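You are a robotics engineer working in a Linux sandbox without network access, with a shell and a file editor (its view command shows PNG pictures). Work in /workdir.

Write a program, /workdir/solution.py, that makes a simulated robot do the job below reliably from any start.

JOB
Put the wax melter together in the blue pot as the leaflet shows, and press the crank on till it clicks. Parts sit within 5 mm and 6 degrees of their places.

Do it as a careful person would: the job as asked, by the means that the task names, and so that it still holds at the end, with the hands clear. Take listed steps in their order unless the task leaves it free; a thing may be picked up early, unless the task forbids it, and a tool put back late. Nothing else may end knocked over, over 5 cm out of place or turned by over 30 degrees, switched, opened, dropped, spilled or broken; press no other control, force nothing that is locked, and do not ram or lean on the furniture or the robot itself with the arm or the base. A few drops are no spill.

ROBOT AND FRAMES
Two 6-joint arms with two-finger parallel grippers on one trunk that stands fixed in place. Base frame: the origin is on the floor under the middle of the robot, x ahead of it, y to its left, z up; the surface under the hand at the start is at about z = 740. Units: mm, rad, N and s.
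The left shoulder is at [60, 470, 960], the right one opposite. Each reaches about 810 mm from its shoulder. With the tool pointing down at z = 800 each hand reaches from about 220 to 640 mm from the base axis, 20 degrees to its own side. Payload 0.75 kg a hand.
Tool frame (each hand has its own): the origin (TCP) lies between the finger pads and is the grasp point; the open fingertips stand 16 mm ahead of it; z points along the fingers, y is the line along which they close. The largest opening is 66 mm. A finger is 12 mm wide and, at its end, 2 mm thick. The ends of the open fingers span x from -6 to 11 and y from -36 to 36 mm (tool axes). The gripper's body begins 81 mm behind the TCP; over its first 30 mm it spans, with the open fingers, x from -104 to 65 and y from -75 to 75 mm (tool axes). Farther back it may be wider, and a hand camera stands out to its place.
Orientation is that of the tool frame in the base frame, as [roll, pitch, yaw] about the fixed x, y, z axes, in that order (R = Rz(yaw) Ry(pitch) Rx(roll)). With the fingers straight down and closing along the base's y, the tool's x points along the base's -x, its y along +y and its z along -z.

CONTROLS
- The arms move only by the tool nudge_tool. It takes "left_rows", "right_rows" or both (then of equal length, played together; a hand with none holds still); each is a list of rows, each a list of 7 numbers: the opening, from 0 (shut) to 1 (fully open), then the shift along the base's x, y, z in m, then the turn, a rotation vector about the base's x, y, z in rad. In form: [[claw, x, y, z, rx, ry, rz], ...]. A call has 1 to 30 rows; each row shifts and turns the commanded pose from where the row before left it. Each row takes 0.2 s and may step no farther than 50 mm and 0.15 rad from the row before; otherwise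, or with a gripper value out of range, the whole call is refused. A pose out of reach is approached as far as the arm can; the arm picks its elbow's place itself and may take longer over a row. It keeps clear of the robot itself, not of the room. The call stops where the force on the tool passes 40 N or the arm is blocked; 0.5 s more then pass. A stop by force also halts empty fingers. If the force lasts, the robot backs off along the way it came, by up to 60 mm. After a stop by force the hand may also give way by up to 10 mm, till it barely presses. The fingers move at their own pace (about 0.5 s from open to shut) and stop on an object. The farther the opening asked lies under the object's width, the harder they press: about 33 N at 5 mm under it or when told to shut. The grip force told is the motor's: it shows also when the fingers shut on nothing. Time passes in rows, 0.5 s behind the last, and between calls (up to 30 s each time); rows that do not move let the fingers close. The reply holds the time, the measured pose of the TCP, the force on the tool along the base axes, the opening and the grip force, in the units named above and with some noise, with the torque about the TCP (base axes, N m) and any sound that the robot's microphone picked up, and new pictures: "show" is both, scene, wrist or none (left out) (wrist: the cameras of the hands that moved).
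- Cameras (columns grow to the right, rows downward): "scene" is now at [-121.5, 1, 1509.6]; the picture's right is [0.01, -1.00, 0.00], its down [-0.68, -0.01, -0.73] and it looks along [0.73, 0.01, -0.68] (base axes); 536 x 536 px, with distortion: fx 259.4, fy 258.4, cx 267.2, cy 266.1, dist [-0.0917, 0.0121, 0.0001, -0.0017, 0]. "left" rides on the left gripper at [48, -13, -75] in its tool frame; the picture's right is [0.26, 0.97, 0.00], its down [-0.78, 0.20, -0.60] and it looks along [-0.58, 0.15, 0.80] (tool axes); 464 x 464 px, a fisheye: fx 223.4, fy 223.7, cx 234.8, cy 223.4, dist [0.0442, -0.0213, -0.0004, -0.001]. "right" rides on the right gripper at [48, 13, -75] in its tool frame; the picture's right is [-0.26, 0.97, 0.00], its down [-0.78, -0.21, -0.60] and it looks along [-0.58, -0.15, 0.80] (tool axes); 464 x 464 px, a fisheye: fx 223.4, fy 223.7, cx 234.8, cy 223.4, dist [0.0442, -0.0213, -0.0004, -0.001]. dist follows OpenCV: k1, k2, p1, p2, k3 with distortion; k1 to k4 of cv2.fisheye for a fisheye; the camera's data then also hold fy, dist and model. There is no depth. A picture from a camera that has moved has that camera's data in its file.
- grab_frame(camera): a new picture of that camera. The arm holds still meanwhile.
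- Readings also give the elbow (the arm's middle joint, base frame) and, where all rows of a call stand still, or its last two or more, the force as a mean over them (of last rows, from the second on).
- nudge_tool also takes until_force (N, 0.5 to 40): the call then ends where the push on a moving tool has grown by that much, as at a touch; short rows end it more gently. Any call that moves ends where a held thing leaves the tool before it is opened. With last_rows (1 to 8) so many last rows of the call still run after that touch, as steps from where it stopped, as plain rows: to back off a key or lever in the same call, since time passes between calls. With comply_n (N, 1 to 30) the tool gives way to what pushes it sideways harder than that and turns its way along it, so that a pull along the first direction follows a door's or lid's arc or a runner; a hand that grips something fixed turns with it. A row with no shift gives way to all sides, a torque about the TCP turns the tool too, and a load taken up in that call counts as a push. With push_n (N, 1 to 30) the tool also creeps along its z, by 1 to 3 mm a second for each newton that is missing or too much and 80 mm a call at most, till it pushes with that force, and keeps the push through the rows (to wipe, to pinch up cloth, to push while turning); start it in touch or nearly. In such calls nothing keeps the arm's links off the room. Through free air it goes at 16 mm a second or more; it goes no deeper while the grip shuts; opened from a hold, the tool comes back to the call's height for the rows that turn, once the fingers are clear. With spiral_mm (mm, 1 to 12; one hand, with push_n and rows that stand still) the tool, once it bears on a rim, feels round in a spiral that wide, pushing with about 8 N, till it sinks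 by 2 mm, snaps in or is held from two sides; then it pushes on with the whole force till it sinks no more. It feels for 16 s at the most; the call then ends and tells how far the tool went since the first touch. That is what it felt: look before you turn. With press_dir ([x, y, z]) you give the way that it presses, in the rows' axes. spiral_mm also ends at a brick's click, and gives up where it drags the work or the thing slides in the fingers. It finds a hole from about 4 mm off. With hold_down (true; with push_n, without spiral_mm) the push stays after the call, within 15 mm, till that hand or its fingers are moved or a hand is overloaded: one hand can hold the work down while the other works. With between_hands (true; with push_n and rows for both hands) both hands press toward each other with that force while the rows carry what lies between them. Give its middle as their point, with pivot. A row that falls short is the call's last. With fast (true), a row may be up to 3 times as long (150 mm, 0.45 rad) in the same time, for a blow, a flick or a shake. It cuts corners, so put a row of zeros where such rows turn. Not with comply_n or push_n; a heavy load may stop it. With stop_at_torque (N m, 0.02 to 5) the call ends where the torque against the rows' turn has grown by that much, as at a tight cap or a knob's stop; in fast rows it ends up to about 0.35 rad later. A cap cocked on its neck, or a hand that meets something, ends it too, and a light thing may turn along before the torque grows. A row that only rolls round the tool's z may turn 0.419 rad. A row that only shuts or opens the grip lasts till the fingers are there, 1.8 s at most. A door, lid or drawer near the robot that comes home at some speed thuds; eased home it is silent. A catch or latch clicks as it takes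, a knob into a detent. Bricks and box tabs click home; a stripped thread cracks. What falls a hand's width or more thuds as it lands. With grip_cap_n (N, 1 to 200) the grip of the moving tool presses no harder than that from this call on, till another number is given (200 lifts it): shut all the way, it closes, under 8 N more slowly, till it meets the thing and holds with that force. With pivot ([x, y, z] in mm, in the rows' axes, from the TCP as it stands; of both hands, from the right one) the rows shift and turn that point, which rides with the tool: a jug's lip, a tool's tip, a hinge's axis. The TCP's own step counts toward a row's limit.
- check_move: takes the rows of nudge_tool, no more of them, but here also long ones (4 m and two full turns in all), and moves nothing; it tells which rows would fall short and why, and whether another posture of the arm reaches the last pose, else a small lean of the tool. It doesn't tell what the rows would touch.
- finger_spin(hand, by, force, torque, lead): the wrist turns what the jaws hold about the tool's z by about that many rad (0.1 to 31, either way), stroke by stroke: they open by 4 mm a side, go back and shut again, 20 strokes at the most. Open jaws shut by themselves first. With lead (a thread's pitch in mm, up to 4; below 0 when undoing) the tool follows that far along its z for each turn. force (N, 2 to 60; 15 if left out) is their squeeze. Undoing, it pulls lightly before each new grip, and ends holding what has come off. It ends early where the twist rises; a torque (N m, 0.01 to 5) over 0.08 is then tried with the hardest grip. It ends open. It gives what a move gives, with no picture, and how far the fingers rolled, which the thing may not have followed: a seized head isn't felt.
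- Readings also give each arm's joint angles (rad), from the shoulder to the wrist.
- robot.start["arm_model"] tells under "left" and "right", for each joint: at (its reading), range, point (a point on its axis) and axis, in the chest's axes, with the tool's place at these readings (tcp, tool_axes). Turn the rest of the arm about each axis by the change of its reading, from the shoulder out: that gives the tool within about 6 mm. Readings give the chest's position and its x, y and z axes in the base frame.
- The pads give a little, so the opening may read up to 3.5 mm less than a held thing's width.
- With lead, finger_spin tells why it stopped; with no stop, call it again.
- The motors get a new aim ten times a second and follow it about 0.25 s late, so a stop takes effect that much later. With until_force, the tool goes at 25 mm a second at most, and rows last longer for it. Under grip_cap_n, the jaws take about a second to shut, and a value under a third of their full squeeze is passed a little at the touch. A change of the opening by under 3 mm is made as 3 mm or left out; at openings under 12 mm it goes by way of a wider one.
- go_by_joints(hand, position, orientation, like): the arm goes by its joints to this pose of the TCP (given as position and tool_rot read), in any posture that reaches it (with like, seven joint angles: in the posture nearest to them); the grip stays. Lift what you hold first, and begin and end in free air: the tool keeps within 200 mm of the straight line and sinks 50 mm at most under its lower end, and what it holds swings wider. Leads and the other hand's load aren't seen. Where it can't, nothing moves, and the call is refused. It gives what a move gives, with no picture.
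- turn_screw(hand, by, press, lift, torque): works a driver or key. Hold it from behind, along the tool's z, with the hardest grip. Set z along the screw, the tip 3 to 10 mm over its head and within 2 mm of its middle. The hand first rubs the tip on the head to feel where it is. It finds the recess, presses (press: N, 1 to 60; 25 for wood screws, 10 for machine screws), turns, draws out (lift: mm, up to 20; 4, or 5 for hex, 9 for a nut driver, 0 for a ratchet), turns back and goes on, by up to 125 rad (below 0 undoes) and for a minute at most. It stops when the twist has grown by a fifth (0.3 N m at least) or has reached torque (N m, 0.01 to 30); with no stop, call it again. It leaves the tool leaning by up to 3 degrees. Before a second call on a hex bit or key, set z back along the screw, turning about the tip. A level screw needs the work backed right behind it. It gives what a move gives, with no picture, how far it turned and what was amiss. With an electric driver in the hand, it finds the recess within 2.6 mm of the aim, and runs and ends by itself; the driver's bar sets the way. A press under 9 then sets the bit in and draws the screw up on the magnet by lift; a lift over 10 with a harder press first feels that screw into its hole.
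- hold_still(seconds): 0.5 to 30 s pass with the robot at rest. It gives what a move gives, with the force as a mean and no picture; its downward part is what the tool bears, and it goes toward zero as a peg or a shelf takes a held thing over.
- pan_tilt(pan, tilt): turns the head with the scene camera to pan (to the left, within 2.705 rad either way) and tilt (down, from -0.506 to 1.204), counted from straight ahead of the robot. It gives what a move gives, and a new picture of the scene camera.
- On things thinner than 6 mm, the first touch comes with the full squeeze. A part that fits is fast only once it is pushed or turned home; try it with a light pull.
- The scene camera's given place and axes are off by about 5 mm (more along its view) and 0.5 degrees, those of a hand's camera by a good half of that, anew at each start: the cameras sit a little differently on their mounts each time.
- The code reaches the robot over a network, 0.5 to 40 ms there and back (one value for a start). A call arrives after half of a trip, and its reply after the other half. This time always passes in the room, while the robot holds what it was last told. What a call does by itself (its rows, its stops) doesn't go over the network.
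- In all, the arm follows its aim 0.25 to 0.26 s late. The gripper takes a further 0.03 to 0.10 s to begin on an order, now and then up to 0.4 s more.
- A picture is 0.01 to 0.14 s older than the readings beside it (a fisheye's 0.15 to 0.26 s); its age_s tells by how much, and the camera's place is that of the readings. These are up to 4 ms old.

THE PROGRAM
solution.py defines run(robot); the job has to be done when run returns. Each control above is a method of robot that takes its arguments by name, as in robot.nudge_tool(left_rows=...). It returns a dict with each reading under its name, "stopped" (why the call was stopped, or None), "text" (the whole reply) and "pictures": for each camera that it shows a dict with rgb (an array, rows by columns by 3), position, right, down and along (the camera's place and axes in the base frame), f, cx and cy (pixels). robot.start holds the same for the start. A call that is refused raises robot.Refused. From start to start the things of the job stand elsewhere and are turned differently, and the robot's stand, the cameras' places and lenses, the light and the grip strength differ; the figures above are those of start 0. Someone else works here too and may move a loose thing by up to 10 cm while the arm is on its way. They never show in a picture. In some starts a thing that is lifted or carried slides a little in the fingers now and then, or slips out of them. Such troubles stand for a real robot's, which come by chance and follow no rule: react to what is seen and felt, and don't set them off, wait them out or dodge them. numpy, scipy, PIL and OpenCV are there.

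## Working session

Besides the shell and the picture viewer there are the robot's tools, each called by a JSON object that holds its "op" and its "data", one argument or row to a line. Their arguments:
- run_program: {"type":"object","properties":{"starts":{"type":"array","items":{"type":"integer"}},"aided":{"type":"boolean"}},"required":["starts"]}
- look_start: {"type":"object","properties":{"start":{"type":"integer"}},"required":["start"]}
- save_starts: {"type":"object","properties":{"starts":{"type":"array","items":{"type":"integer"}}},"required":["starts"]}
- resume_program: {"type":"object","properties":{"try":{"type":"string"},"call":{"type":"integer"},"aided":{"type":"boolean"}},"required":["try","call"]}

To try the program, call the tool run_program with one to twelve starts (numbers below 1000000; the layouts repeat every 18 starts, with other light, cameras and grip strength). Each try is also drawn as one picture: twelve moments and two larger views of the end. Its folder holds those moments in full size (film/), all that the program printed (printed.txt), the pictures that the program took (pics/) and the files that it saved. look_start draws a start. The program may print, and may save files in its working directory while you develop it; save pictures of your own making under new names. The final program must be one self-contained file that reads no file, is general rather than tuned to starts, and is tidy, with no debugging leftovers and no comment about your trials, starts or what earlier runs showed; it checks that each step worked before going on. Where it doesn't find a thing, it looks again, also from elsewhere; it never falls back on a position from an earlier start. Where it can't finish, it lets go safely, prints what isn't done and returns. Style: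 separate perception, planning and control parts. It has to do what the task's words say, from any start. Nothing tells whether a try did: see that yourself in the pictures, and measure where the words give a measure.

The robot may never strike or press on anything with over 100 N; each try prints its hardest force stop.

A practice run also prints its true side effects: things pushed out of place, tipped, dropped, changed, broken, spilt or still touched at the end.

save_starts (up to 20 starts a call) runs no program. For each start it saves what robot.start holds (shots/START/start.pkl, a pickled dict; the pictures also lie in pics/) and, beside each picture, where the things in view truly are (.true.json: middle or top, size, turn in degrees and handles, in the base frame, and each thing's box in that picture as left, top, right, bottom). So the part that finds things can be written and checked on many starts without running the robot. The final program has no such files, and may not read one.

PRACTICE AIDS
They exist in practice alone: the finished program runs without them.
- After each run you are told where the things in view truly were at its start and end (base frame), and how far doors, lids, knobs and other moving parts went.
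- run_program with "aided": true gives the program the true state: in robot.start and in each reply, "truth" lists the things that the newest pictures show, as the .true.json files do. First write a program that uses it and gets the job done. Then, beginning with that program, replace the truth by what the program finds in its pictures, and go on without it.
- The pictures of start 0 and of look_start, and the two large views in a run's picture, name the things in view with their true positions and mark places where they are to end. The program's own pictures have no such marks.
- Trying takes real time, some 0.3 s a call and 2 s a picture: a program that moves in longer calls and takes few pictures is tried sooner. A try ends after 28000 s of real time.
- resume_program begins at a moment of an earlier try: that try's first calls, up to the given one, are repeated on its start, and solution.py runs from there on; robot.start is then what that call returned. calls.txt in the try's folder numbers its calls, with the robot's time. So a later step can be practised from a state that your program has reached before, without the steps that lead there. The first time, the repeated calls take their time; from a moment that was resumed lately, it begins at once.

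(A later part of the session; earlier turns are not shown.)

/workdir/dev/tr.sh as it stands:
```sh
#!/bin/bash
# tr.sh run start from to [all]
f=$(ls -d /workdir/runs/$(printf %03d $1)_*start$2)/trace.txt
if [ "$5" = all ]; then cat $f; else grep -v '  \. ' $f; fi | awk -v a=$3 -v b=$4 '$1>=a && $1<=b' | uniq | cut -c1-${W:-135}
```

```bash
cd /workdir && W=170 dev/tr.sh 10 26 0 300
```

```text
3   seek pot 0.61 (560.6,-69.5,740.1 y63.4 t0.0) T[548.0,-76.0,740 y5 t0]
21   seek wax pot 0.69 (571.5,244.0,745.1 y-0.0 t0.3) T[569.0,243.0,744 y5 t0]
21   seek trivet 0.72 (439.0,166.9,744.9 y5.2 t0.1) T[438.0,166.0,744 y5 t0]
21   seek strainer 0.64 (585.1,111.3,743.8 y0.0 t0.1) T[582.0,111.0,744 y-142 t0]
21   seek stopper 0.79 (413.6,275.2,744.0 y-0.0 t0.0) T[413.0,275.0,744 y5 t0]
25   seek pot 0.74 (552.1,-76.3,738.9 y4.6 t0.3) T[548.0,-76.0,740 y5 t0]
44   seek lid 0.83 (505.7,-328.8,745.2 y1.9 t0.5) T[508.0,-334.7,744 y2 t0]
44   seek stirrer 0.59 (385.8,-322.1,749.2 y2.2 t0.6) T[388.0,-327.0,749 y2 t0]
44   seek thermometer 0.63 (388.3,-413.5,749.2 y0.0 t0.6) T[391.0,-418.0,748 y2 t1]
44   dial (388.3,-413.5,749.2 y-0.7 t0.6) T[391.0,-418.0,748 y2 t1]
44   seek crank 0.77 (570.1,-436.8,744.8 y1.6 t0.1) T[571.0,-442.1,744 y2 t0]
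48   seek pot 0.73 (543.7,-69.6,741.1 y4.6 t0.2) T[548.0,-76.0,740 y5 t0]
48 found pot (550.6,-78.0,740.2 y3.6 t0.3) T[548.0,-76.0,740 y5 t0]
48 found wax pot (570.8,242.4,744.4 y-0.1 t0.1) T[569.0,243.0,744 y5 t0]
48 found trivet (438.3,165.9,744.1 y5.2 t0.0) T[438.0,166.0,744 y5 t0]
48 found strainer (584.0,110.4,743.9 y-0.1 t0.0) T[582.0,111.0,744 y-142 t0]
48 found stopper (413.3,274.2,743.8 y-0.1 t0.0) T[413.0,275.0,744 y5 t0]
48 found lid (507.3,-336.6,744.6 y0.9 t0.1) T[508.0,-334.7,744 y2 t0]
48 found stirrer (387.8,-327.4,748.9 y1.1 t0.4) T[388.0,-327.0,749 y2 t0]
48 found thermometer (388.7,-419.6,749.3 y-1.7 t0.6) T[391.0,-418.0,748 y2 t1]
48 found crank (569.4,-445.7,744.1 y0.7 t0.0) T[571.0,-442.1,744 y2 t0]
48 found block (388.1,-358.2,744.3 y0.9 t0.1) T[389.0,-357.0,744 y2 t0]
48 left -0.5,-0.0,-0.3,1.4,-0.1,-1.5 -1.0,0.1,-1.3
48 right -1.2,-0.0,0.1,2.1,0.7,-1.3 -1.9,-0.0,-1.2
48 PLAN pot right cost 2.5 lean 0 q 0.78,0.95,0.83,-0.04,1.35,-0.86 > 1.06,0.69,1.32,-0.04,1.12,-0.57 goal (390.6,-30.0,740.2 y3.6 t0.3)
52   see pot 0.70 (550.4,-78.9,741.0 y4.0 t0.2) T[548.0,-76.0,740 y5 t0]
57 grip -> 2.8 32.9
67   seek pot 0.70 (376.4,-28.8,739.1 y1.1 t0.5) T[374.0,-26.4,740 y2 t0]
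67   see pot 0.72 (376.6,-28.8,738.5 y1.0 t0.6) T[374.0,-26.4,740 y2 t0]
68 PLAN trivet left cost 2.1 lean 0 q 0.71,0.77,1.42,-0.03,0.95,-0.75 > 1.00,1.07,0.82,-0.02,1.26,2.60 goal (376.6,-28.8,743.5 y-179.0 t0.0)
72   see pot 0.72 (375.3,-27.3,740.5 y2.1 t0.3) T[374.0,-26.4,740 y2 t0]
78   see trivet 0.81 (439.1,166.5,745.2 y5.0 t0.4) T[438.0,166.0,744 y5 t0]
84 grip -> 9.3 32.7
90 held trivet 0.77 shift -0.2,0.3,0.3 turn 0.8,0.6,0.2 (374.4,-26.8,843.0 y-178.2 t1.3) T[374.0,-26.0,842 y-178 t1]
94 enter True off 1.0,-0.9,-7.2
99 lowered trivet True off 1.4,-2.6,-0.6,-0.3,-0.6,-0.1
108   see pot 0.71 (375.7,-26.4,740.2 y1.9 t0.6) T[374.0,-26.4,740 y2 t0]
108   see trivet 0.59 (376.6,-25.4,745.2 y-178.1 t0.6) T[376.0,-29.0,745 y-178 t0]
108   see trivet 0.66 (376.8,-30.0,746.0 y-178.0 t0.5) T[376.0,-29.0,745 y-178 t0]
108 CHECK trivet 0.1
108 PLAN wax pot left cost 2.7 lean 0 q 0.53,0.91,0.86,-0.03,1.37,0.16 > 1.08,0.79,1.05,-0.03,1.31,-0.83 goal (375.5,-26.6,760.2 y-88.1 t0.0)
113   see pot 0.69 (375.7,-26.2,739.8 y2.1 t0.6) T[374.0,-26.4,740 y2 t0]
113   see trivet 0.73 (377.1,-28.9,745.0 y-178.2 t0.6) T[376.0,-29.0,745 y-178 t0]
118   see wax pot 0.69 (570.3,242.3,745.3 y-0.1 t0.1) T[569.0,243.0,744 y5 t0]
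124 grip -> 1.9 33.0
129 held wax pot 0.79 shift -1.1,-0.4,-0.6 turn 0.6,0.0,-0.0 (373.1,-25.2,842.7 y-88.0 t1.0) T[373.0,-25.0,840 y-83 t1]
145 enter False off 1.1,-2.2,1.2
145 PRINT lowered wax pot False off 0.8,-2.9,66.2,-0.8,-0.2,-0.0
148 held wax pot 0.77 shift -0.0,-0.1,-0.1 turn 0.1,0.1,0.0 (375.7,-26.9,850.9 y-87.9 t0.1) T[375.0,-26.0,849 y-83 t1]
155 enter True off 0.6,-1.6,-3.7
163 enter True off 0.8,-1.5,-3.8
164 lowered wax pot True off 0.2,-1.4,1.7,-0.6,-0.2,-0.0
172   see pot 0.48 (375.5,-27.7,740.2 y2.7 t0.5) T[374.0,-26.4,740 y2 t0]
172   see wax pot 0.75 (376.3,-27.1,760.4 y-87.3 t0.5) T[375.0,-27.0,760 y-83 t0]
172   see wax pot 0.75 (376.3,-27.0,760.8 y-87.3 t0.5) T[375.0,-27.0,760 y-83 t0]
172 CHECK wax pot 0.0
174 PLAN stirrer right cost 1.0 lean 0 q 0.43,0.17,2.00,-0.04,0.96,-0.37 > 0.97,0.76,0.95,-0.04,1.42,0.14 goal (376.4,-27.0,764.8 y2.7 t0.0)
178   see stirrer 0.61 (388.3,-329.6,749.6 y3.7 t0.8) T[388.0,-327.0,749 y2 t0]
183 grip -> 6.8 33.1
188 held stirrer 0.68 shift -0.4,0.1,0.5 turn -0.2,-0.1,4.9 (374.0,-28.7,803.7 y-2.4 t0.5) T[372.0,-28.0,804 y0 t1]
188   see pot 0.55 (377.0,-27.6,737.2 y1.6 t0.7) T[374.0,-26.4,740 y2 t0]
188   see wax pot 0.63 (377.6,-28.3,757.3 y-88.5 t0.7) T[375.0,-27.0,760 y-83 t0]
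202 enter False off 1.6,2.4,-1.7
202 PRINT lowered stirrer False off 1.4,2.1,23.3,0.3,-0.1,-0.0
206 held stirrer 0.71 shift 0.5,-0.1,-0.5 turn 0.1,0.7,-4.3 (376.8,-30.9,803.2 y5.9 t0.5) T[375.0,-28.0,803 y7 t0]
206   see pot 0.58 (377.2,-27.6,737.5 y1.4 t0.4) T[374.0,-26.4,740 y2 t0]
206   see wax pot 0.67 (377.9,-28.5,757.6 y-88.7 t0.5) T[376.0,-27.0,760 y-83 t0]
213 enter True off -1.1,-0.8,-6.2
215 lowered stirrer True off -0.6,0.4,2.1,-0.0,0.2,-0.1
223   see pot 0.57 (376.9,-28.1,737.6 y1.4 t0.5) T[374.0,-26.4,740 y2 t0]
223   see wax pot 0.63 (377.9,-28.9,757.9 y-88.7 t0.5) T[376.0,-27.0,760 y-83 t0]
223   see stirrer 0.54 (378.0,-28.8,761.7 y0.9 t0.4) T[375.0,-30.0,762 y2 t3]
223   see stirrer 0.54 (378.1,-29.4,761.2 y0.5 t0.7) T[375.0,-30.0,762 y2 t3]
223 CHECK stirrer -0.9
223 PLAN lid right cost 1.1 lean 0 q 0.31,0.64,1.56,-0.04,0.92,-0.48 > 0.97,0.77,0.96,-0.04,1.40,0.15 goal (377.5,-28.3,845.9 y2.0 t0.0)
227   see pot 0.56 (377.3,-27.8,737.8 y1.4 t0.4) T[374.0,-26.4,740 y2 t0]
227   see wax pot 0.63 (378.4,-28.7,758.0 y-88.7 t0.4) T[376.0,-27.0,760 y-83 t0]
227   see stirrer 0.54 (378.3,-28.9,761.9 y0.7 t0.3) T[375.0,-30.0,762 y2 t3]
232   see lid 0.82 (507.5,-336.3,745.0 y1.0 t0.2) T[508.0,-334.7,744 y2 t0]
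238 grip -> 19.5 33.0
242 held lid 0.79 shift 0.2,-0.2,0.4 turn -0.2,-0.1,-0.6 (373.5,-26.4,919.8 y3.0 t0.3) T[372.0,-26.0,920 y3 t0]
248 enter True off 0.1,0.6,-5.6
249 enter False off 2.7,3.1,34.2
249 PRINT lowered lid False off 2.6,3.1,51.7,0.7,-0.1,0.0
252 held lid 0.78 shift 0.0,0.2,-0.4 turn -0.0,0.2,0.2 (379.1,-27.6,924.7 y1.9 t0.2) T[377.0,-26.7,925 y2 t0]
257 enter True off -0.6,-1.0,-5.7
258 enter False off 1.1,1.0,34.3
258 PRINT lowered lid False off 1.0,1.1,51.8,0.5,-0.3,-0.2
261 held lid 0.81 shift -0.1,0.1,0.2 turn -0.1,0.1,0.0 (378.3,-27.9,923.0 y1.9 t0.2) T[377.0,-27.7,924 y2 t0]
268 enter True off 1.1,0.7,-4.4
269 enter False off 1.4,1.9,34.3
269 PRINT lowered lid False off 1.3,1.9,51.8,0.6,-0.4,-0.1
272 held lid 0.81 shift -0.0,0.1,0.1 turn 0.1,0.0,0.0 (378.8,-27.6,922.7 y2.3 t0.2) T[377.0,-27.0,923 y3 t0]
279 enter True off 0.2,0.1,-6.1
280 enter False off 0.7,0.6,34.0
280 PRINT lowered lid False off 0.6,0.6,51.5,0.8,-0.4,-0.1
283 held lid 0.82 shift -0.0,-0.2,-0.6 turn -0.1,0.1,-0.2 (379.1,-28.3,923.2 y2.3 t0.3) T[377.0,-28.0,924 y3 t0]
289 enter True off 0.2,0.2,-5.6
290 enter False off 2.0,1.9,34.9
290 PRINT lowered lid False off 1.9,1.9,52.4,1.0,-0.2,-0.1
293 held lid 0.79 shift -0.1,0.1,0.3 turn -0.0,-0.0,0.1 (377.5,-27.9,922.6 y1.9 t0.1) T[376.0,-26.7,923 y2 t0]
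297 enter True off 0.5,0.1,-5.6
298 enter False off 0.6,1.6,34.3
298 PRINT lowered lid False off 0.5,1.7,51.8,0.9,-0.4,0.0
298 PRINT Trouble: the lid does not go in
```

```bash
cd /workdir && cat src/c_shapes.py src/e_search.py
```

```text
# Each shape stands on z = 0 about its own axis.  Once assembled, x of every
# part points to the pot's post, and the thermometer's needle along y.
POT_RADIUS, POT_HEIGHT, POST_X = 75.0, 85.0, 88.0
PORT_Y, BOSS_Y, KNOB_X = 34.0, -39.0, -54.0
BLOCK_HEIGHT, DIAL_Z = 32.0, 71.0
STALKED = ("stirrer", "thermometer")
BULKY = ("pot", "wax pot", "lid")

SHAPES = {
    "tray": [Rim(149.3, 124.7, 25.5, 12.4)],
    "block": [box((-27.5, 27.5), (-85, 85), (0, BLOCK_HEIGHT), ()), Rim(27.6, 85.2, 5.5, BLOCK_HEIGHT)],
    "pot": [Turned([(0, 0), (74.9, 0), (POT_RADIUS, POT_HEIGHT), (73.4, POT_HEIGHT), (72, 5), (0, 5)]),
            Turned([(3.9, 73.7), (3.9, 130), (2.1, 135), (0, 135)], shift(POST_X), soft=(1,)),
            box((75, 96.4), (-8.5, 8.5), (60, 73.7), (0, 1, 2))]
           + [rod((-19, s * 105.2, 69), (19, s * 105.2, 69), 3.6) for s in (-1, 1)]
           + [rod((x, s * 77, 69), (x, s * 98, 69), 3.6) for s in (-1, 1) for x in (-24.2, 24.2)],
    "trivet": [Turned([(69, 0), (69, 14.9), (65.9, 14.9), (65.9, 0)]),
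               box((-4.8, 4.8), (-64, 64), (0, 13.6), (1, 3))],
    "wax pot": [Turned([(0, 0), (59.7, 0), (60, 58.6), (70.8, 58.6), (70.8, 59.6), (60, 59.6),
                        (60, 95), (58.3, 95), (57.1, 3), (0, 3)], soft=(2, 3)),
                Turned([(12.7, 3), (12.9, 29.1), (9.8, 29.1), (4.1, 24)])],
    "stirrer": [Turned([(0, 0), (3.9, 0), (3.9, 139), (2.9, 142), (0, 142)], soft=(2,)),
                box((-1.2, 1.2), (4, 47), (30, 45), (1, 2, 3)),
                box((-1.2, 1.2), (-47, -4), (30, 45), (0, 1, 3))],
    "lid": [Turned([(0, 0), (54, 0), (54, 9.4), (64, 9.4), (64, 11.4), (0, 11.4)], soft=(1, 2)),
            Turned([(9.9, 11.4), (9.9, 45.3), (4.6, 45.3), (4.6, 11.4)]),
            Turned([(16.2, 11.4), (16.2, 11.41)], shift(y=PORT_Y), soft=(0,)),
            Turned([(6.9, 11.4), (6.9, 23.4), (4.8, 23.4), (2.5, 20.5)], shift(y=BOSS_Y), soft=(3,)),
            prism([(63, -14.2), (96, -14.2), (102, -8.2), (102, 8.2), (96, 14.2), (63, 14.2)], 9.4, 11.4, range(5)),
            Turned([(6, 11.4), (6, 11.41)], shift(POST_X), soft=(0,))],
    "strainer": [Turned([(0, 0), (12, 0), (15.8, 4), (15.8, 20), (20, 20), (20, 32), (15, 32),
                         (12.9, 29.8), (12.9, 2), (0, 2)])],
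    "stopper": [Turned([(0, 0), (9.7, 0), (11.7, 9.7), (17, 9.7), (17, 12.4), (6.9, 12.4), (6.9, 22), (0, 22)])],
    "thermometer": [Turned([(0, 0), (1.8, 0), (1.8, 59), (15, 59), (15, 69.1), (14, DIAL_Z), (0, DIAL_Z)])],
    "crank": [Turned([(7.6, 9.4), (8.6, 29.6), (6.1, 36), (0, 36)], shift(KNOB_X), soft=(1,)),
              box((-61.6, -9), (-6.6, 6.6), (1, 9.4), (0, 2, 3)),
              Turned([(0, 10), (4, 10), (5.1, 0), (9.8, 0), (9.8, 18.8), (7.9, 21.2), (0, 21.2)])],
}


def ring(radius, z):
    return arc_samples(1.0, z)[::2, :3] * (radius, radius, 1)


# Points that show a known colour from any side.  The first set of each shape
# and its first solid are round about the place where it is sought.
PAINT = {
    "pot": [("blue", ring(66, 75))],
    "wax pot": [("grey", ring(50, 94))],
    "lid": [("grey", ring(56, 11.5)), ("grey", ring(9, 11.5) + (POST_X, 0, 0))],
    "strainer": [("brass", ring(17, 31))],
    "stopper": [("red", ring(12, 11))],
    "thermometer": [("white", ring(9, 71))],
    "crank": [("red", ring(4, 23) + (KNOB_X, 0, 0)), ("grey", ring(5, 12))],
}

# The turn after which a shape's edges look the same again; 0 for round ones.
SYMMETRY = {"pot": 2 * math.pi, "trivet": math.pi, "wax pot": 0, "stirrer": math.pi, "lid": 2 * math.pi,
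            "strainer": 0, "stopper": 0, "thermometer": 0, "crank": 2 * math.pi}

# How each part may rest on a tray or in the wooden block.
POSTURES = {
    "trivet": [shift()], "wax pot": [shift()], "lid": [shift()], "strainer": [shift()],
    "stopper": [shift()], "stirrer": [shift(z=5)], "thermometer": [shift(z=4.5)],
    "crank": [shift(-KNOB_X)] + [shift(z=9) @ turn_x(s * 88 * DEG) @ shift(-KNOB_X, 0, -23) for s in (-1, 1)],
}

# One finger in the tool's frame, with the tip of its pad at y = 0.
FINGER_BLADE = np.array([(9.5, 0, 16), (-0.2, 0, 16), (9.5, 2.8, 16), (-0.2, 2.8, 16),
                         (-24, 6.6, -50), (20.6, 25.8, -39), (20.6, 5.4, -39), (-24, 25, -50)])
FINGER_ROOT = np.array([(x, y, z) for y in (6, 25.5) for x, z in
                        ((20.5, -39), (29, -48), (29.5, -54), (21, -72), (-18, -72), (-23, -50))])
FINGER = [Convex(FINGER_BLADE, []), Convex(FINGER_ROOT, [])]
PAD = np.array([4.7, 0.0, 11.0])
FINGERTIP = np.array([4.7, 0.0, 16.0])

# The rest of the hand: its body, the camera, the bracket opposite and the wrist.
HAND = [box((-35, 35), (-72, 72), (-125, -74)), box((30, 66), (-30, 30), (-110, -62)),
        box((-104, -30), (-30, 30), (-150, -81)), box((-40, 40), (-40, 40), (-230, -125))]
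HAND_CORNERS = np.vstack([solid.corners for solid in HAND]
                         + [(FINGER_BLADE + (0, FULL_OPENING / 2, 0)) * (1, s, 1) for s in (-1, 1)])


def has_colour(colours, name):
    hue, saturation, value = np.moveaxis(cv2.cvtColor(colours, cv2.COLOR_RGB2HSV), -1, 0)
    if name in ("grey", "white"):
        return (saturation < 0.25) & (value > (0.6 if name == "white" else 0))
    middle, width, least = {"teal": (185, 21, 0.2), "blue": (222, 14, 0.35),
                            "red": (355, 18, 0.25), "brass": (60, 25, 0.3)}[name]
    return (abs(wrapped(hue - middle, 360)) < width) & (saturation > least)


def grid(*spans):
    """All combinations of steps, for each axis given as (half width, step)."""
    axes = [np.arange(-int(half / step), int(half / step) + 1) * step for half, step in spans]
    points = np.array(list(itertools.product(*axes)), float)
    return np.pad(points, ((0, 0), (0, 3 - len(spans))))


def edge_scores(outline, shifts):
    """How well the picture's edges run along an outline, for each shift of its thing."""
    view, thing = outline.view, outline.thing
    some = np.unique(np.linspace(0, len(outline) - 1, 90).astype(int))
    pixels = view.project(apply(thing.pose, outline.points[some]) + shifts[:, None], thing.holder)
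    x, y = outline.across[some].T
    along = (sample(view.grain, pixels) * np.column_stack([x * x - y * y, 2 * x * y])).sum(axis=2)
    return along @ outline.weight[some] / outline.weight[some].sum()


def paint_scores(views, thing, others, shifts):
    """The share of a thing's painted points that show their colour, for each shift."""
    shares = []
    for colour, points in PAINT.get(thing.name, [])[:len(thing.solids)]:
        good, total = np.full(len(shifts), 0.5), 1
        for view in views:
            seen = apply(view.seen_pose(thing), points)
            clear = view.in_frame(view.pixels(seen)) & ~view.hidden(seen, set(others) - {thing})
            if clear.any():
                spots = apply(thing.pose, points[clear]) + shifts[:, None]
                good += has_colour(view.colours(view.project(spots, thing.holder)), colour).sum(axis=1)
                total += clear.sum()
        shares.append(good / total)
    return np.mean(shares, axis=0) if shares else np.ones(len(shifts))


def shift_scores(views, things, shifts, others):
    """How well things, the first one's colour included, fit the views after each shift."""
    good, total = np.zeros(len(shifts)), 10.0
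    for outline in outlines_of(views, things, others):
        good += edge_scores(outline, shifts) * outline.weight.sum()
        total += outline.weight.sum()
    return (good / total + 0.3) * (paint_scores(views, things[0], others, shifts) + 0.3)


def best_shift(views, thing, pose, shifts, others):
    """The score and the pose of the best fitting of the shifts from a pose."""
    thing.put(pose, holder=thing.holder)
    scores = shift_scores(views, [thing], shifts, others)
    return scores.max(), shift(*shifts[scores.argmax()]) @ pose


def best_pose(views, thing, poses, others, shifts=np.zeros((1, 3))):
    """The best fitting of some poses and of the shifts from them."""
    return max((best_shift(views, thing, pose, shifts, others) for pose in poses), key=lambda find: find[0])[1]


def strongest(finds, count, apart):
    """The poses of the best of the (score, pose) pairs that lie apart from each other."""
    chosen = []
    for _, pose in sorted(finds, key=lambda find: -find[0]):
        gaps = (length(difference(pose, other) * (1, 1, 1, 50, 50, 50)) for other in chosen)
        if len(chosen) < count and all(gap > apart for gap in gaps):
            chosen.append(pose)
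    return chosen


def likeness(views, thing, others=()):
    """How well a thing's edges and colours show where it is taken to be, 0 to 1."""
    paint = paint_scores(views, thing, others, np.zeros((1, 3)))[0]
    return agreement(views, thing, others) * min(1.0, 0.3 + paint)


def turns_near(thing, reach):
    """Its pose at each degree within reach, if its edges tell how it is turned."""
    reach = reach if SYMMETRY[thing.name] or is_lying(thing.pose) else 0
    return [spun(thing.pose, degrees * DEG) for degrees in sorted(range(-reach, reach + 1), key=abs)]


def loosen(thing, pose, mm, height, tilt):
    """Put a resting thing at pose, with some play in the ways that it can move."""
    if is_lying(pose):
        play = loose((mm, mm, 1.5), 5)
    else:
        play = loose((mm, mm, height), (tilt, tilt, 3 if SYMMETRY[thing.name] else 0.01))
    thing.put(pose, play, pivot=apply(pose, thing.middle))


def track(views, thing, others, mm=12, degrees=9):
    """Fit a resting thing that is within so many mm and degrees of its pose; returns its likeness."""
    if mm > 3:
        thing.put(best_pose(views, thing, [thing.pose], others, grid((mm, 1.5), (mm, 1.5))))
    pose = best_pose(views, thing, turns_near(thing, degrees), others, grid(*[(min(mm, 3), 1)] * 2))
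    loosen(thing, pose, 3, 0.7, 0.8 if thing.name in STALKED else 0.3)
    fit(views, [thing], [thing.play], others)
    return likeness(views, thing, others)


def track_stack(views, things, heights, others):
    """Fit things that rest on one another at known heights: as one, then those on show each by itself."""
    for thing, z in zip(things, heights):
        thing.put(at_height(upright(thing.pose @ shift(*thing.middle)) @ shift(*-thing.middle), z))
    shown = [thing for thing in things if thing.name in BULKY or thing is things[-1]]
    shifts = grid((10.5, 1.5), (10.5, 1.5))
    moved = shift(*shifts[shift_scores(views, shown, shifts, others).argmax()])
    together, pivot = loose((3, 3, 2), (0.3, 0.3, 2)), things[0].position + (0, 0, POT_HEIGHT)
    for thing in things:
        thing.put(moved @ thing.pose, together, pivot=pivot)
    fit(views, shown, [together], others, (5, 4, 3, 2))
    for thing in things:
        play = loose((0.6, 0.6, 0.15), (0.1, 0.1, 0.3 if SYMMETRY[thing.name] else 0.01))
        thing.put(thing.pose, play, pivot=apply(thing.pose, thing.middle))
    fit(views, shown, [thing.play for thing in shown], others, (3, 2, 2))


def pivoted(pose, axis, reach, step):
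    """A pose in the tool frame, turned about the pads by each step within reach degrees."""
    return [shift(*PAD) @ motion(np.pad(axis, (3, 0)) * degrees * DEG) @ shift(*-PAD) @ pose
            for degrees in sorted(range(-reach, reach + 1, step), key=abs)]


def track_held(view, thing, others):
    """Fit a thing in the fingers, where it may have turned, slid or swung; returns its likeness."""
    def fitted(pose):
        turns = pivoted(pose, pose[:3, 2], 20 if SYMMETRY[thing.name] else 0, 1)
        pose = best_pose([view], thing, turns, others, grid((2, 1), (1, 1)))
        thing.put(pose, loose((1.5, 0.7, 1.5), (1, 2, 2)), view.hand, PAD)
        fit([view], [thing], [thing.play], others, (7, 5, 4, 3, 2))
        return likeness([view], thing, others), thing.pose

    expected = thing.pose
    score, pose = fitted(expected)
    if score < 0.6:
        swings = pivoted(expected, (0, 1, 0), 30, 3)
        slid = fitted(best_pose([view], thing, swings, others, grid((9, 1.5), (1, 1), (12, 1.5))))
        if slid[0] > score + 0.07:
            score, pose = slid
    thing.put(pose, holder=view.hand)
    return score


def seek(views, name, postures, centre, radius, others=()):
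    """Search a square of the table for a thing; returns its likeness and the thing.

    Its round part is sought first, tile by tile, and then its turn.
    """
    tile, finds = 50.0, []
    for posture in postures:
        key = Thing(name, posture, SHAPES[name][:1])
        spots = [best_shift(views, key, shift(*centre[:2]) @ shift(*corner) @ posture,
                            grid((tile / 2, 2.5), (tile / 2, 2.5)), others)
                 for corner in grid((radius + tile / 2, tile), (radius + tile / 2, tile))]
        top = max(score for score, _ in spots)
        for spot in strongest([s for s in spots if s[0] > 0.8 * top], 2, 20):
            finds += [best_shift(views, Thing(name, spot), spot @ inverse(posture) @ turn_z(yaw) @ posture,
                                 grid((6, 2), (6, 2)), others)
                      for yaw in np.arange(0, SYMMETRY[name] or DEG, 6 * DEG)]
    things = [Thing(name, pose) for pose in strongest(finds, 3, 12)]
    return max(((track(views, thing, others), thing) for thing in things), key=lambda find: find[0])


def patches(view, colour, z, least_area):
    """The outlines, on the level z, of the large patches of a colour."""
    step = 3.0
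    x, y = np.meshgrid(np.arange(120, 950, step), np.arange(-800, 800, step))
    pixels = view.project(np.dstack([x, y, np.full_like(x, z)]))
    mask = (has_colour(view.colours(pixels), colour) & view.in_frame(pixels)).astype(np.uint8)
    mask = cv2.morphologyEx(mask, cv2.MORPH_OPEN, np.ones((3, 3), np.uint8))
    mask = cv2.morphologyEx(mask, cv2.MORPH_CLOSE, np.ones((7, 7), np.uint8))
    contours = cv2.findContours(mask, cv2.RETR_EXTERNAL, cv2.CHAIN_APPROX_NONE)[0]
    hulls = [(cv2.convexHull(c)[:, 0] * step + (120, -800)).astype(np.float32) for c in contours]
    return sorted((h for h in hulls if cv2.contourArea(h) > least_area), key=cv2.contourArea)[::-1]


def find_trays(view):
    """The teal trays that the head's camera sees, from left to right."""
    trays = []
    for patch in patches(view, "teal", TABLE_Z + 12, 45000)[:2]:
        centre, (width, depth), angle = cv2.minAreaRect(patch)
        tray = Thing("tray", shift(*centre, TABLE_Z) @ turn_z((angle + 90 * (depth > width)) * DEG))
        fit([view], [tray], [tray.play], reaches=(4, 3, 2), by_tint=True)
        trays.append(tray)
    return sorted(trays, key=lambda tray: -tray.position[1])


def find_pot(view):
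    """The blue pot as the head's camera sees it, or None."""
    for patch in patches(view, "blue", TABLE_Z + POT_HEIGHT / 2, 9000)[:1]:
        return seek([view], "pot", [shift(z=TABLE_Z)], cv2.minAreaRect(patch)[0], 20)[1]
    return None


def find_block(views, stirrer, thermometer, others):
    """The wooden block in which these two stand."""
    line = unit((thermometer.position - stirrer.position)[:2])
    block = Thing("block", shift(*(stirrer.position[:2] + 30 * line), TRAY_Z) @ turn_z(bearing(line) + math.pi / 2))
    fit(views, [block], [block.play], others)
    return block


def has_strayed(view, pot):
    """Whether the head's camera shows the pot's blue beside the place where it should be."""
    regions = []
    for margin in (16, 110):
        corners = view.project(pot.position + np.vstack([ring(POT_RADIUS + margin, z) for z in (0, POT_HEIGHT)]))
        hull = cv2.convexHull(np.round(corners).astype(np.int32))
        regions.append(cv2.fillConvexPoly(np.zeros(view.image.shape[:2], np.uint8), hull, 1))
    stray = has_colour(view.image, "blue") * (regions[1] - regions[0])
    return cv2.morphologyEx(stray, cv2.MORPH_OPEN, np.ones((3, 3), np.uint8)).sum() > 60


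def calibrate_mount(views):
    """Find how a hand's camera sits from where the fingers show in its pictures."""
    shifts = grid((8, 1), (8, 1), (8, 2))
    scores = sum(edge_scores(outline, shifts) for view in views
                 for outline in outlines_of([view], view.fingers, []))
    mount = views[0].errors.mount
    mount.value[:3] -= shifts[scores.argmax()] @ views[0].mount[:3, :3]
    fit(views, [], [mount], reaches=(4, 3, 2), fingers=True)


def dial_colours(view, thermometer, points):
    """Red, green and blue at points (x, y) of the thermometer's dial, and where it is hidden."""
    seen = apply(view.seen_pose(thermometer), np.dstack([points, np.full(points.shape[:2], DIAL_Z)]))
    hidden = view.hidden(seen.reshape(-1, 3), []).reshape(points.shape[:2])
    return (*np.moveaxis(view.colours(view.pixels(seen)), -1, 0), hidden)


def read_dial(views, thermometer):
    """Turn the thermometer's pose as the red needle points from its black hub."""
    square = np.dstack(np.meshgrid(*[np.arange(-4, 4.1, 0.25)] * 2))
    angles = np.arange(0, 360, 1.5) * DEG
    spokes = np.dstack([-np.sin(angles), np.cos(angles)]).swapaxes(0, 1) * np.arange(3.5, 9.1, 0.5)[:, None]
    redness = np.zeros(len(angles))
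    for view in views:
        red = dial_colours(view, thermometer, square)[0]
        dark = np.maximum((red.min() + np.median(red)) / 2 - red, 1e-9)[..., None]
        red, green, blue, hidden = dial_colours(view, thermometer, spokes + (dark * square).sum((0, 1)) / dark.sum())
        tint = 2 * red - green - blue
        redness += ((tint - np.median(tint)) * ~hidden).sum(axis=1)
    around = wrapped(angles - angles[redness.argmax()])
    weight = np.maximum(redness - 0.4 * redness.max(), 0) * (abs(around) < 0.5)
    needle = angles[redness.argmax()] + around @ weight / (weight.sum() + 1e-12)
    thermometer.put(thermometer.pose @ turn_z(needle), holder=thermometer.holder)
```

```bash
cd /workdir && cat src/d_vision.py
```

```text
# =============================================================================
# Perception
# =============================================================================


class Unknown:
    """Numbers that a fit may change, each expected within its spread of zero."""

    def __init__(self, spread):
        self.spread = np.array(spread, float)
        self.value = np.zeros(len(self.spread))


def loose(mm, degrees):
    """An unknown shift and turn, with one spread for all axes or one for each."""
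    return Unknown(np.concatenate([np.broadcast_to(mm, 3), np.broadcast_to(degrees, 3) * DEG]))


class ArmErrors:
    """How an arm's tool and camera truly lie, given what its motors read."""

    def __init__(self, hand):
        self.hand = hand
        self.joints = Unknown(np.array([1.2, 0.5, 1, 3, 2, 2.5]) * DEG)
        self.gains = Unknown(np.full(6, 0.35 * DEG))
        self.flange = loose(1.5, 0.15)
        self.mount = loose(2.5, 0.3)

    def unknowns(self):
        return [self.joints, self.gains, self.flange, self.mount]

    def offsets(self, q):
        return self.joints.value + self.gains.value * (q - MIDDLE_POSTURE)

    def tool(self, q):
        """The tool's true pose at these readings."""
        return forward_kinematics(self.hand, q + self.offsets(q)) @ motion(self.flange.value)

    def angles(self, pose):
        """The readings at which the tool truly has this pose; None out of reach."""
        q = inverse_kinematics(self.hand, pose @ inverse(motion(self.flange.value)))
        return None if q is None else q - self.offsets(q)

    def jacobian(self, q, point):
        """How a point of the tool frame shifts, and the tool turns, with each joint."""
        poses = [self.tool(q + step) @ shift(*point) for step in [0, *np.eye(6) * 1e-5]]
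        return np.array([difference(poses[0], pose) for pose in poses[1:]]).T / 1e-5


class Thing:
    """A shape with a pose: in the base frame, or in the tool frame of its holder."""

    def __init__(self, name, pose, solids=None):
        self.name = name
        self.solids = solids or SHAPES[name]
        self.points = np.vstack([c for s in self.solids for c in s.edges(np.array([999.0, 0, 0]))])[:, :3]
        self.middle = (self.points.min(axis=0) + self.points.max(axis=0)) / 2
        self.radius = length(self.points - self.middle).max() + 3
        self.put(pose)

    def put(self, pose, play=None, holder=None, pivot=None):
        """Take it to lie at pose, give or take play, which turns about pivot."""
        self.holder = holder
        self.play = play or loose((8, 8, 0.2), (0.1, 0.1, 10))
        self.anchor = shift(*(pose[:3, 3] if pivot is None else pivot))
        self.rest = inverse(self.anchor) @ pose

    @property
    def pose(self):
        return self.anchor @ motion(self.play.value) @ self.rest

    @property
    def position(self):
        return self.pose[:3, 3]


def sample(image, pixels):
    pixels = pixels.astype(np.float32)
    return cv2.remap(image, pixels[..., 0], pixels[..., 1], cv2.INTER_LINEAR,
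                     borderMode=cv2.BORDER_REPLICATE)


class View:
    """One picture, with the means to tell where a point shows in it."""

    def __init__(self, picture, errors=None, tool=None, opening=0.0):
        self.lens = picture
        self.errors = errors
        self.hand = errors.hand if errors else None
        self.image = cv2.GaussianBlur((picture["rgb"].astype(np.float32) / 255) ** 0.7, (0, 0), 0.6)
        axes = np.column_stack([picture["right"], picture["down"], picture["along"]])
        self.mount = pose_of(picture["position"], Rotation.from_matrix(axes).as_matrix())
        self.fingers = []
        if errors:
            self.q = inverse_kinematics(self.hand, tool)
            self.mount = inverse(tool) @ self.mount
            self.wobble = loose(0.4, 0.15)
            self.fingers = [finger_thing(self.hand, side, opening) for side in (-1, 1)]
        else:
            self.wobble = loose(6.0, 0.6)

    @property
    def tool(self):
        return self.errors.tool(self.q) @ motion(self.wobble.value)

    def camera(self, holder=None):
        """The camera's pose in the base frame, or in its tool's if holder is given."""
        if not self.errors:
            return self.mount @ motion(self.wobble.value)
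        mount = self.mount @ motion(self.errors.mount.value)
        return mount if holder else self.tool @ mount

    def seen_pose(self, thing):
        return inverse(self.camera(thing.holder)) @ thing.pose

    def pixels(self, points):
        """Where points, given in the camera's frame, show in the picture."""
        x, y, z = np.moveaxis(points, -1, 0)
        k = self.lens["dist"]
        if self.lens["model"] == "fisheye":
            r = np.hypot(x, y) + 1e-9
            angle = np.minimum(np.arctan2(r, z), 1.5)
            a2 = angle * angle
            gain = angle * (1 + a2 * (k[0] + a2 * (k[1] + a2 * (k[2] + a2 * k[3])))) / r
            u, v = x * gain, y * gain
        else:
            x, y = x / np.maximum(z, 1), y / np.maximum(z, 1)
            r2 = x * x + y * y
            gain = 1 + r2 * (k[0] + r2 * (k[1] + r2 * k[4]))
            u = x * gain + 2 * k[2] * x * y + k[3] * (r2 + 2 * x * x)
            v = y * gain + k[2] * (r2 + 2 * y * y) + 2 * k[3] * x * y
        return np.stack([self.lens["f"] * u + self.lens["cx"],
                         self.lens["fy"] * v + self.lens["cy"]], axis=-1)

    def in_frame(self, pixels, margin=5):
        rows, columns = self.image.shape[:2]
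        u, v = np.moveaxis(pixels, -1, 0)
        inside = (u > margin) & (v > margin) & (u < columns - margin) & (v < rows - margin)
        if self.lens["model"] == "fisheye":
            inside &= np.hypot(u - self.lens["cx"], v - self.lens["cy"]) < 1.05 * self.lens["f"]
            inside &= v < 0.86 * rows
        return inside

    def project(self, points, holder=None):
        return self.pixels(apply(inverse(self.camera(holder)), points))

    def colours(self, pixels):
        return sample(self.image, pixels)

    def grain(self):
        """The doubled direction of each edge as a vector, short where the edge is faint."""
        smooth = cv2.GaussianBlur(self.image, (0, 0), 0.9)
        dx, dy = (cv2.Sobel(smooth, -1, *order) / 8 for order in ((1, 0), (0, 1)))
        xx, yy, xy = ((a * b).sum(axis=2) for a, b in ((dx, dx), (dy, dy), (dx, dy)))
        return np.dstack([xx - yy, 2 * xy]) / (xx + yy + 0.02 ** 2)[..., None]

    def hidden(self, points, things):
        """Which points, given in the camera's frame, lie behind things or fingers."""
        rays = unit(points)
        ends = points - 1.2 * rays
        hidden = np.zeros(len(points), bool)
        for thing in self.fingers + [t for t in things if t.holder in (None, self.hand)]:
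            pose = self.seen_pose(thing)
            near = ~hidden & (length(np.cross(rays, apply(pose, thing.middle))) < thing.radius)
            if near.any():
                back = inverse(pose)
                local = apply(back, ends[near])
                hidden[near] = np.any([s.cuts(back[:3, 3], local) for s in thing.solids], axis=0)
        return hidden


def finger_thing(hand, side, opening):
    blade = Convex(FINGER_BLADE * (1, side, 1), [(0, 1), (1, 4), (2, 5)])
    thing = Thing("finger", np.eye(4), [blade, Convex(FINGER_ROOT * (1, side, 1), [])])
    thing.radius = 120.0
    thing.put(shift(y=side * opening / 2), holder=hand)
    return thing


def coolness(colours):
    """Above zero for blue and teal, below for wood."""
    return (colours[..., 2] - colours[..., 0]) / (colours[..., 2] + colours[..., 0] + 0.1)


class Outline:
    """The edges of one thing that one view should show, and where it does show them."""

    STEP = 0.5

    def __init__(self, view, thing, others):
        self.view, self.thing = view, thing
        pose = view.seen_pose(thing)
        curves = [c for solid in thing.solids for c in solid.edges(inverse(pose)[:3, 3])]
        rows = np.vstack(curves)
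        curve = np.repeat(np.arange(len(curves)), [len(c) for c in curves])
        points = apply(pose, rows[:, :3])
        pixels = view.pixels(points)
        along = view.pixels(apply(pose, rows[:, :3] + 0.1 * rows[:, 3:])) - pixels
        keep = view.in_frame(pixels)
        if thing not in view.fingers:
            keep[keep] = ~view.hidden(points[keep], {thing, *others})
        self.points, self.pixels, self.curve = rows[keep, :3], pixels[keep], curve[keep]
        self.along = unit(along[keep])
        self.across = self.along[:, ::-1] * (-1, 1)
        self.weight = np.minimum(length(along[keep]) * 10 * EDGE_SPACING / 3, 1)

    def __len__(self):
        return len(self.points)

    def profiles(self, reach):
        """Offsets across the edges, and the colours found there."""
        offsets = np.arange(-reach - 1.5, reach + 1.51, self.STEP)
        line = self.pixels[:, None] + offsets[:, None] * self.across[:, None]
        colours = sum(self.view.colours(line + s * self.along[:, None]) for s in (-1, 0, 1)) / 3
        return offsets[2:-2], colours

    def match(self, reach, by_tint=False):
        """Seek each edge within reach pixels; by_tint seeks a step from teal to wood."""
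        offsets, colours = self.profiles(reach)
        if by_tint:
            cool = np.clip(coolness(colours), -0.03, 0.15)
            slope = cool[:, :-4] - cool[:, 4:]
        else:
            slope = length(colours[:, 3:-1] - colours[:, 1:-3])
        peak = (slope[:, 1:-1] >= slope[:, :-2]) & (slope[:, 1:-1] > slope[:, 2:])
        nearness = np.exp(-0.5 * (offsets[1:-1] / (0.6 * reach)) ** 2)
        best = 1 + (peak * slope[:, 1:-1] * nearness).argmax(axis=1)
        rows = np.arange(len(self))
        before, top, after = (slope[rows, best + k] for k in (-1, 0, 1))
        fraction = 0.5 * (before - after) / np.minimum(before - 2 * top + after, -1e-9)
        offset = offsets[best] + self.STEP * np.clip(fraction, -0.5, 0.5)
        self.found = self.pixels + offset[:, None] * self.across
        self.contrast = peak[rows, best - 1] * np.clip((top - 0.008) / 0.025, 0, 1)
        self.trust = self.weight * self.contrast * np.where(self.crowded(), 0.2, 1)

    def crowded(self):
        """Which edges run so near to another one that the two blur together."""
        i, j = cKDTree(self.pixels).query_pairs(5.0, output_type="ndarray").T
        gap = abs(((self.pixels[i] - self.pixels[j]) * self.across[i]).sum(axis=1))
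        parallel = abs((self.across[i] * self.across[j]).sum(axis=1)) > 0.9
        close = parallel & (self.curve[i] != self.curve[j]) & (gap > 0.6) & (gap < 3.0)
        return np.isin(np.arange(len(self)), np.concatenate([i[close], j[close]]))

    def misses(self, pose=None):
        """How many pixels each edge of the shape lies from the one that was found."""
        pose = self.view.seen_pose(self.thing) if pose is None else pose
        return ((self.view.pixels(apply(pose, self.points)) - self.found) * self.across).sum(axis=1)

    def unknowns(self):
        errors = self.view.errors
        if self.thing.holder:
            return [self.thing.play, errors.mount]
        return [self.thing.play, self.view.wobble] + (errors.unknowns() if errors else [])


def outlines_of(views, things, others):
    every = (Outline(view, thing, others) for view in views for thing in things
             if thing.holder in (None, view.hand))
    return [outline for outline in every if len(outline) > 3]


def adjust(outlines, unknowns, tolerance):
    """One robust Gauss-Newton step that lays the outlines on their matches."""
    ends = np.cumsum([len(u.value) for u in unknowns])
    columns = {u: np.arange(end - len(u.value), end) for u, end in zip(unknowns, ends)}
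    spread = np.concatenate([u.spread for u in unknowns])
    now = np.concatenate([u.value for u in unknowns]) / spread
    blocks = []
    for outline in outlines:
        free = [u for u in outline.unknowns() if u in columns]
        miss, slopes = outline.misses(), []
        for unknown in free:
            for k, size in enumerate(unknown.spread):
                unknown.value[k] += 1e-3 * size
                slopes.append((outline.misses() - miss) / 1e-3)
                unknown.value[k] -= 1e-3 * size
        if free:
            index = np.concatenate([columns[u] for u in free])
            blocks.append((index, np.array(slopes).T, miss, outline.trust))
    step = np.zeros(len(now))
    for _ in range(4):
        matrix, vector = np.eye(len(now)), now.copy()
        for index, slopes, miss, trust in blocks:
            left = (miss + slopes @ step[index]) / tolerance
            weighted = slopes.T * (trust / (1 + left ** 2) ** 1.5 / tolerance ** 2)
            matrix[np.ix_(index, index)] += weighted @ slopes
            vector[index] += weighted @ miss
        step = -np.linalg.solve(matrix, vector)
    for unknown, index in columns.items():
        unknown.value += step[index] * unknown.spread


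def fit(views, things, unknowns, others=(), reaches=(6, 4, 3, 2, 2), by_tint=False, fingers=False):
    """Change the unknowns till the things' edges lie on those in the views."""
    for reach in reaches:
        outlines = outlines_of(views, things, [*things, *others])
        if fingers:
            outlines += [o for view in views for o in outlines_of([view], view.fingers, [])]
        for outline in outlines:
            outline.match(reach, by_tint)
        adjust(outlines, unknowns, max(0.35 * reach, 0.7))


def agreement(views, thing, others=()):
    """The share of a thing's edges that the views show where they should be."""
    good, total = 0.0, 8.0
    for outline in outlines_of(views, [thing], others):
        outline.match(4)
        good += (outline.weight * outline.contrast * np.exp(-0.5 * (outline.misses() / 1.2) ** 2)).sum()
        total += outline.weight.sum()
    return good / total
```

```bash
cd /workdir/dev && cat eng.py zoom.py t5.py; python3 zoom.py 10:26:220:stirrer:0,0,80:110 10:26:223:stirrer:0,0,80:110 10:26:225:stirrer:0,0,80:110 10:26:227:stirrer:0,0,80:110; ls ../runs/010_start26/pics | head -60 | tr '\n' ' '
```

```text
import glob,pickle,sys,time,os
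for f in sorted(glob.glob('/workdir/src/[a-y]_*.py')): exec(compile(open(f).read(),f,'exec'))
from vz import load,mont,lab,gam
np.set_printoptions(precision=2,suppress=True,linewidth=200)
NAMES={'water pot':'pot','trivet':'trivet','wax pot':'wax pot','stirrer':'stirrer','melter lid':'lid','wax strainer':'strainer','stopper':'stopper','dial thermometer':'thermometer','crank':'crank','stirrer block':'block','lid tray':'tray','pot tray':'tray'}
def true_pose(t,side=1):
    n=NAMES[t['name']]; c=t['centre']; y=(t['yaw']+90)*DEG
    if n=='crank':
        if t['tilt']>45: return shift(*c)@turn_z(y)@turn_x(side*88*DEG)@shift(26,0,-18)
        return shift(*c)@turn_z(y)@shift(26,0,-18)
    return shift(c[0],c[1],t['foot_top_z'][0])@turn_z(y)@shift({'pot':-11,'lid':-19}.get(n,0))
def true_things(truth): return {t['name']:Thing(NAMES[t['name']],true_pose(t)) for t in truth if t['name'] in NAMES}
def read_tool(o,h): return pose_of(o[h+'_position'],Rotation.from_euler('xyz',o[h+'_tool_rot']).as_matrix())
def mkview(o,h,E,pic=None):
    if h=='scene': return View(o['pictures'][h])
    return View((pic or o)['pictures'][h],E[h],read_tool(o,h),o[h+'_gripper_width'])
def draw(view,things,zoom=2,focus=None,size=None,fingers=False,others=()):
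    ol=outlines_of([view],things,[*things,*others])+(outlines_of([view],view.fingers,[]) if fingers else [])
    im=gam(view.lens['rgb'][...,::-1]); x0=y0=0; n=im.shape[0]
    if focus is not None:
        P=np.vstack([o.pixels for o in ol if o.thing is focus] or [np.array([[0,0],[n,n]])]); c=(P.min(0)+P.max(0))/2; n=(P.max(0)-P.min(0)).max()+14; x0,y0=c-n/2
    if size: zoom=size/n
    N=size or int(n*zoom)
    im=cv2.warpAffine(im,np.array([[zoom,0,-x0*zoom],[0,zoom,-y0*zoom]],float),(N,N),flags=cv2.INTER_CUBIC)
    for o in ol:
        for p in (o.pixels-(x0,y0))*zoom: cv2.circle(im,(int(p[0]*16),int(p[1]*16)),14,(255,0,255),-1,cv2.LINE_AA,4)
    return im
def all_truth(L): return list({t['name']:t for o in L[::-1] for t in o.get('truth',[])}.values())
def rundir(n,s): return glob.glob(f'/workdir/runs/{n:03d}_*start{s}')[0]
def runlog(n,s): return pickle.load(open(rundir(n,s)+'/log.pkl','rb'))
def with_rgb(n,s,LOG,i):
    o=dict(LOG[i][2]); o['pictures']={c:dict(p,rgb=cv2.imread(f'{rundir(n,s)}/pics/{i:03d}_{c}.png')[...,::-1].copy()) for c,p in o['pictures'].items()}; return o
def snapview(n,s,LOG,sn):
    tag,i,h,cam,mount,things=sn
    o=with_rgb(n,s,LOG,i); v=mkview(o,h,{h:ArmErrors(h)}); v.mount=mount; tool=cam@inverse(mount); v.errors.tool=lambda q:tool
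    T=[]
    for name,pose,holder in things: t=Thing(name,pose); t.put(pose,holder=holder); T.append(t)
    return v,T
def with_rgb(n,s,LOG,i):
    nums=sorted({int(os.path.basename(f).split('_')[0]) for f in glob.glob(rundir(n,s)+'/pics/*.png')}); idx=[j for j,l in enumerate(LOG) if l[2]['pictures']]
    k=nums[idx.index(i)-len(idx)] if i in idx else 0
    o=dict(LOG[i][2]); o['pictures']={c:dict(p,rgb=cv2.imread(f'{rundir(n,s)}/pics/{k:03d}_{c}.png')[...,::-1].copy()) for c,p in o['pictures'].items()}; return o
def groups(n,s,tags=None):
    LOG,SNAP=runlog(n,s); out=[]; last=None
    for sn in SNAP:
        if tags and sn[0] not in tags: last=None; continue
        same=last is not None and last[0]==sn[0] and last[1]<sn[1] and len(last[5])==len(sn[5]) and all(np.allclose(a[1],b[1]) for a,b in zip(last[5],sn[5]))
        if same: out[-1].append(sn)
        else: out.append([sn])
        last=sn
    return LOG,out
def group_views(n,s,LOG,g):
    V=[]
    for sn in g: v,T=snapview(n,s,LOG,sn); v.call=sn[1]; V.append(v)
    return V,T
TN={v:k for k,v in NAMES.items()}
def truth_at(LOG,c,name):
    for i in range(c,-1,-1):
        if LOG[i][2]['pictures']:
            for t in LOG[i][2].get('truth',[]):
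                if t['name']==TN[name]: return t
def run_errors(n,s):
    D=pickle.load(open(rundir(n,s)+'/errors.pkl','rb')); E={h:ArmErrors(h) for h in SIDE}
    for h in SIDE:
        for u,v in zip(E[h].unknowns(),D[h]): u.value[:]=v
    return E
def fv(v, d=1): return ','.join(f'{x:.{d}f}' for x in v)
def fp(p): return f'({fv(p[:3,3])} y{yaw_of(p)/DEG:.1f} t{tilt_of(p)/DEG:.1f})'
# zoom.py run:start:call:name:x,y,z:halfmm ...   (no overlay; O=1 overlay)
from eng import *
ims=[]; size=int(os.environ.get('S',310)); cache={}
for a in sys.argv[1:]:
    n,s,c,name,p,half=a.split(':'); n=int(n); c=int(c)
    if (n,s) not in cache: cache[n,s]=runlog(n,s)
    LOG,SNAP=cache[n,s]
    sn=[x for x in SNAP if x[1]<=c]; c=max(x[1] for x in sn); sn=[x for x in sn if x[1]==c][-1]
    v,T=snapview(n,s,LOG,sn); t=next(t for t in T if t.name.replace(' ','')==name)
    P=apply(v.seen_pose(t),eval(p)); px=v.pixels(P); h=float(half)/length(P)*223; z=size/2/h
    im=cv2.warpAffine(v.lens['rgb'][...,::-1],np.array([[z,0,-(px[0]-h)*z],[0,z,-(px[1]-h)*z]]),(size,size),flags=cv2.INTER_CUBIC)
    if os.environ.get('O'):
        for o in outlines_of([v],T,T):
            for q in (o.pixels-(px-h))*z: cv2.circle(im,(int(q[0]*16),int(q[1]*16)),14,(255,0,255),-1,cv2.LINE_AA,4)
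    ims.append(lab(im,f'{s}:{c}'))
cv2.imwrite('/workdir/m1.png',mont(ims,min(len(ims),int(os.environ.get('C',5)))))
# re-run track_stack + check on logged views, chained
from eng import *
ORDER=['pot']+list(FITTINGS)
for a in sys.argv[1:]:
    n,s,last=a.split(':'); n=int(n); LOG,gs=groups(n,s,['stack']); mine={}
    for g in gs:
        if g[-1][1]>int(last): break
        V,T=group_views(n,s,LOG,g); D={t.name:t for t in T}; pot=D['pot']
        S=[D[k] for k in ORDER if not D[k].holder and length((D[k].position-pot.position)[:2])<50]
        if max(likeness(V,t,T) for t in S)<.3: continue
        new=None
        for t in S:
            if t.name in mine and length(mine[t.name][:3,3]-t.position)<9: t.put(mine[t.name])
            elif t is not pot:
                b,p=FITTINGS[t.name].way[-1]; t.put(shift(*apply(D[b].pose,p))@turn_z(yaw_of(pot.pose))); new=t
        track_stack(V,S,[seat_height(t.name) for t in S],T)
        if new: track(V,new,T,1,20)
        mine={t.name:t.pose for t in S}
        if S[-1].name=='thermometer' and len(V)==2: read_dial(V,D['thermometer'])
        ref=D['lid'] if D['lid'] in S else D['wax pot'] if D['wax pot'] in S else pot
        top={'pot':85,'wax pot':95,'stirrer':142,'lid':11,'thermometer':70}
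        err=lambda t,p=None: apply(t.pose,p or (0,0,top.get(t.name,10)))-apply(true_pose(truth_at(LOG,V[-1].call,t.name)),p or (0,0,top.get(t.name,10)))
        ye=lambda t: wrapped(yaw_of(t.pose)/DEG-truth_at(LOG,V[-1].call,t.name)['yaw']-90,180)
        if V[-1].call>120: print(s,V[-1].call,V[0].hand[0]+str(len(V)),'off',fv(err(ref),0),'post',fv((err(pot,(88,0,125))-err(ref))[:2],0),'|',' | '.join(f"{t.name[:4]}{'*'*(t is new)} {likeness(V,t,T)*100:.0f}"+(f" {fv((err(t)-err(ref)),0)}" if t is not ref else '')+('' if t.name in ANY_TURN else f" y{ye(t):.1f}") for t in S if t is S[-1] or t.name in('pot','lid')))
000_left.json 000_left.png 000_right.json 000_right.png 000_scene.json 000_scene.png 004_scene.json 004_scene.png 006_left.json 006_left.png 009_left.json 009_left.png 011_left.json 011_left.png 014_left.json 014_left.png 016_left.json 016_left.png 019_left.json 019_left.png 021_left.json 021_left.png 024_left.json 024_left.png 026_left.json 026_left.png 029_left.json 029_left.png 031_left.json 031_left.png 036_right.json 036_right.png 038_right.json 038_right.png 041_right.json 041_right.png 044_right.json 044_right.png 046_right.json 046_right.png 049_right.json 049_right.png 051_right.json 051_right.png 054_right.json 054_right.png 056_right.json 056_right.png 060_right.json 060_right.png 062_right.json 062_right.png 065_right.json 065_right.png 067_right.json 067_right.png 083_right.json 083_right.png 085_right.json 085_right.png 
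```

```bash
cd /workdir/dev && O=1 S=400 C=4 python3 zoom.py 10:26:221:stirrer:0,0,90:100 10:26:223:stirrer:0,0,90:100 10:26:225:stirrer:0,0,90:100 10:26:242:stirrer:0,0,90:100
```

```text
(no output)
```

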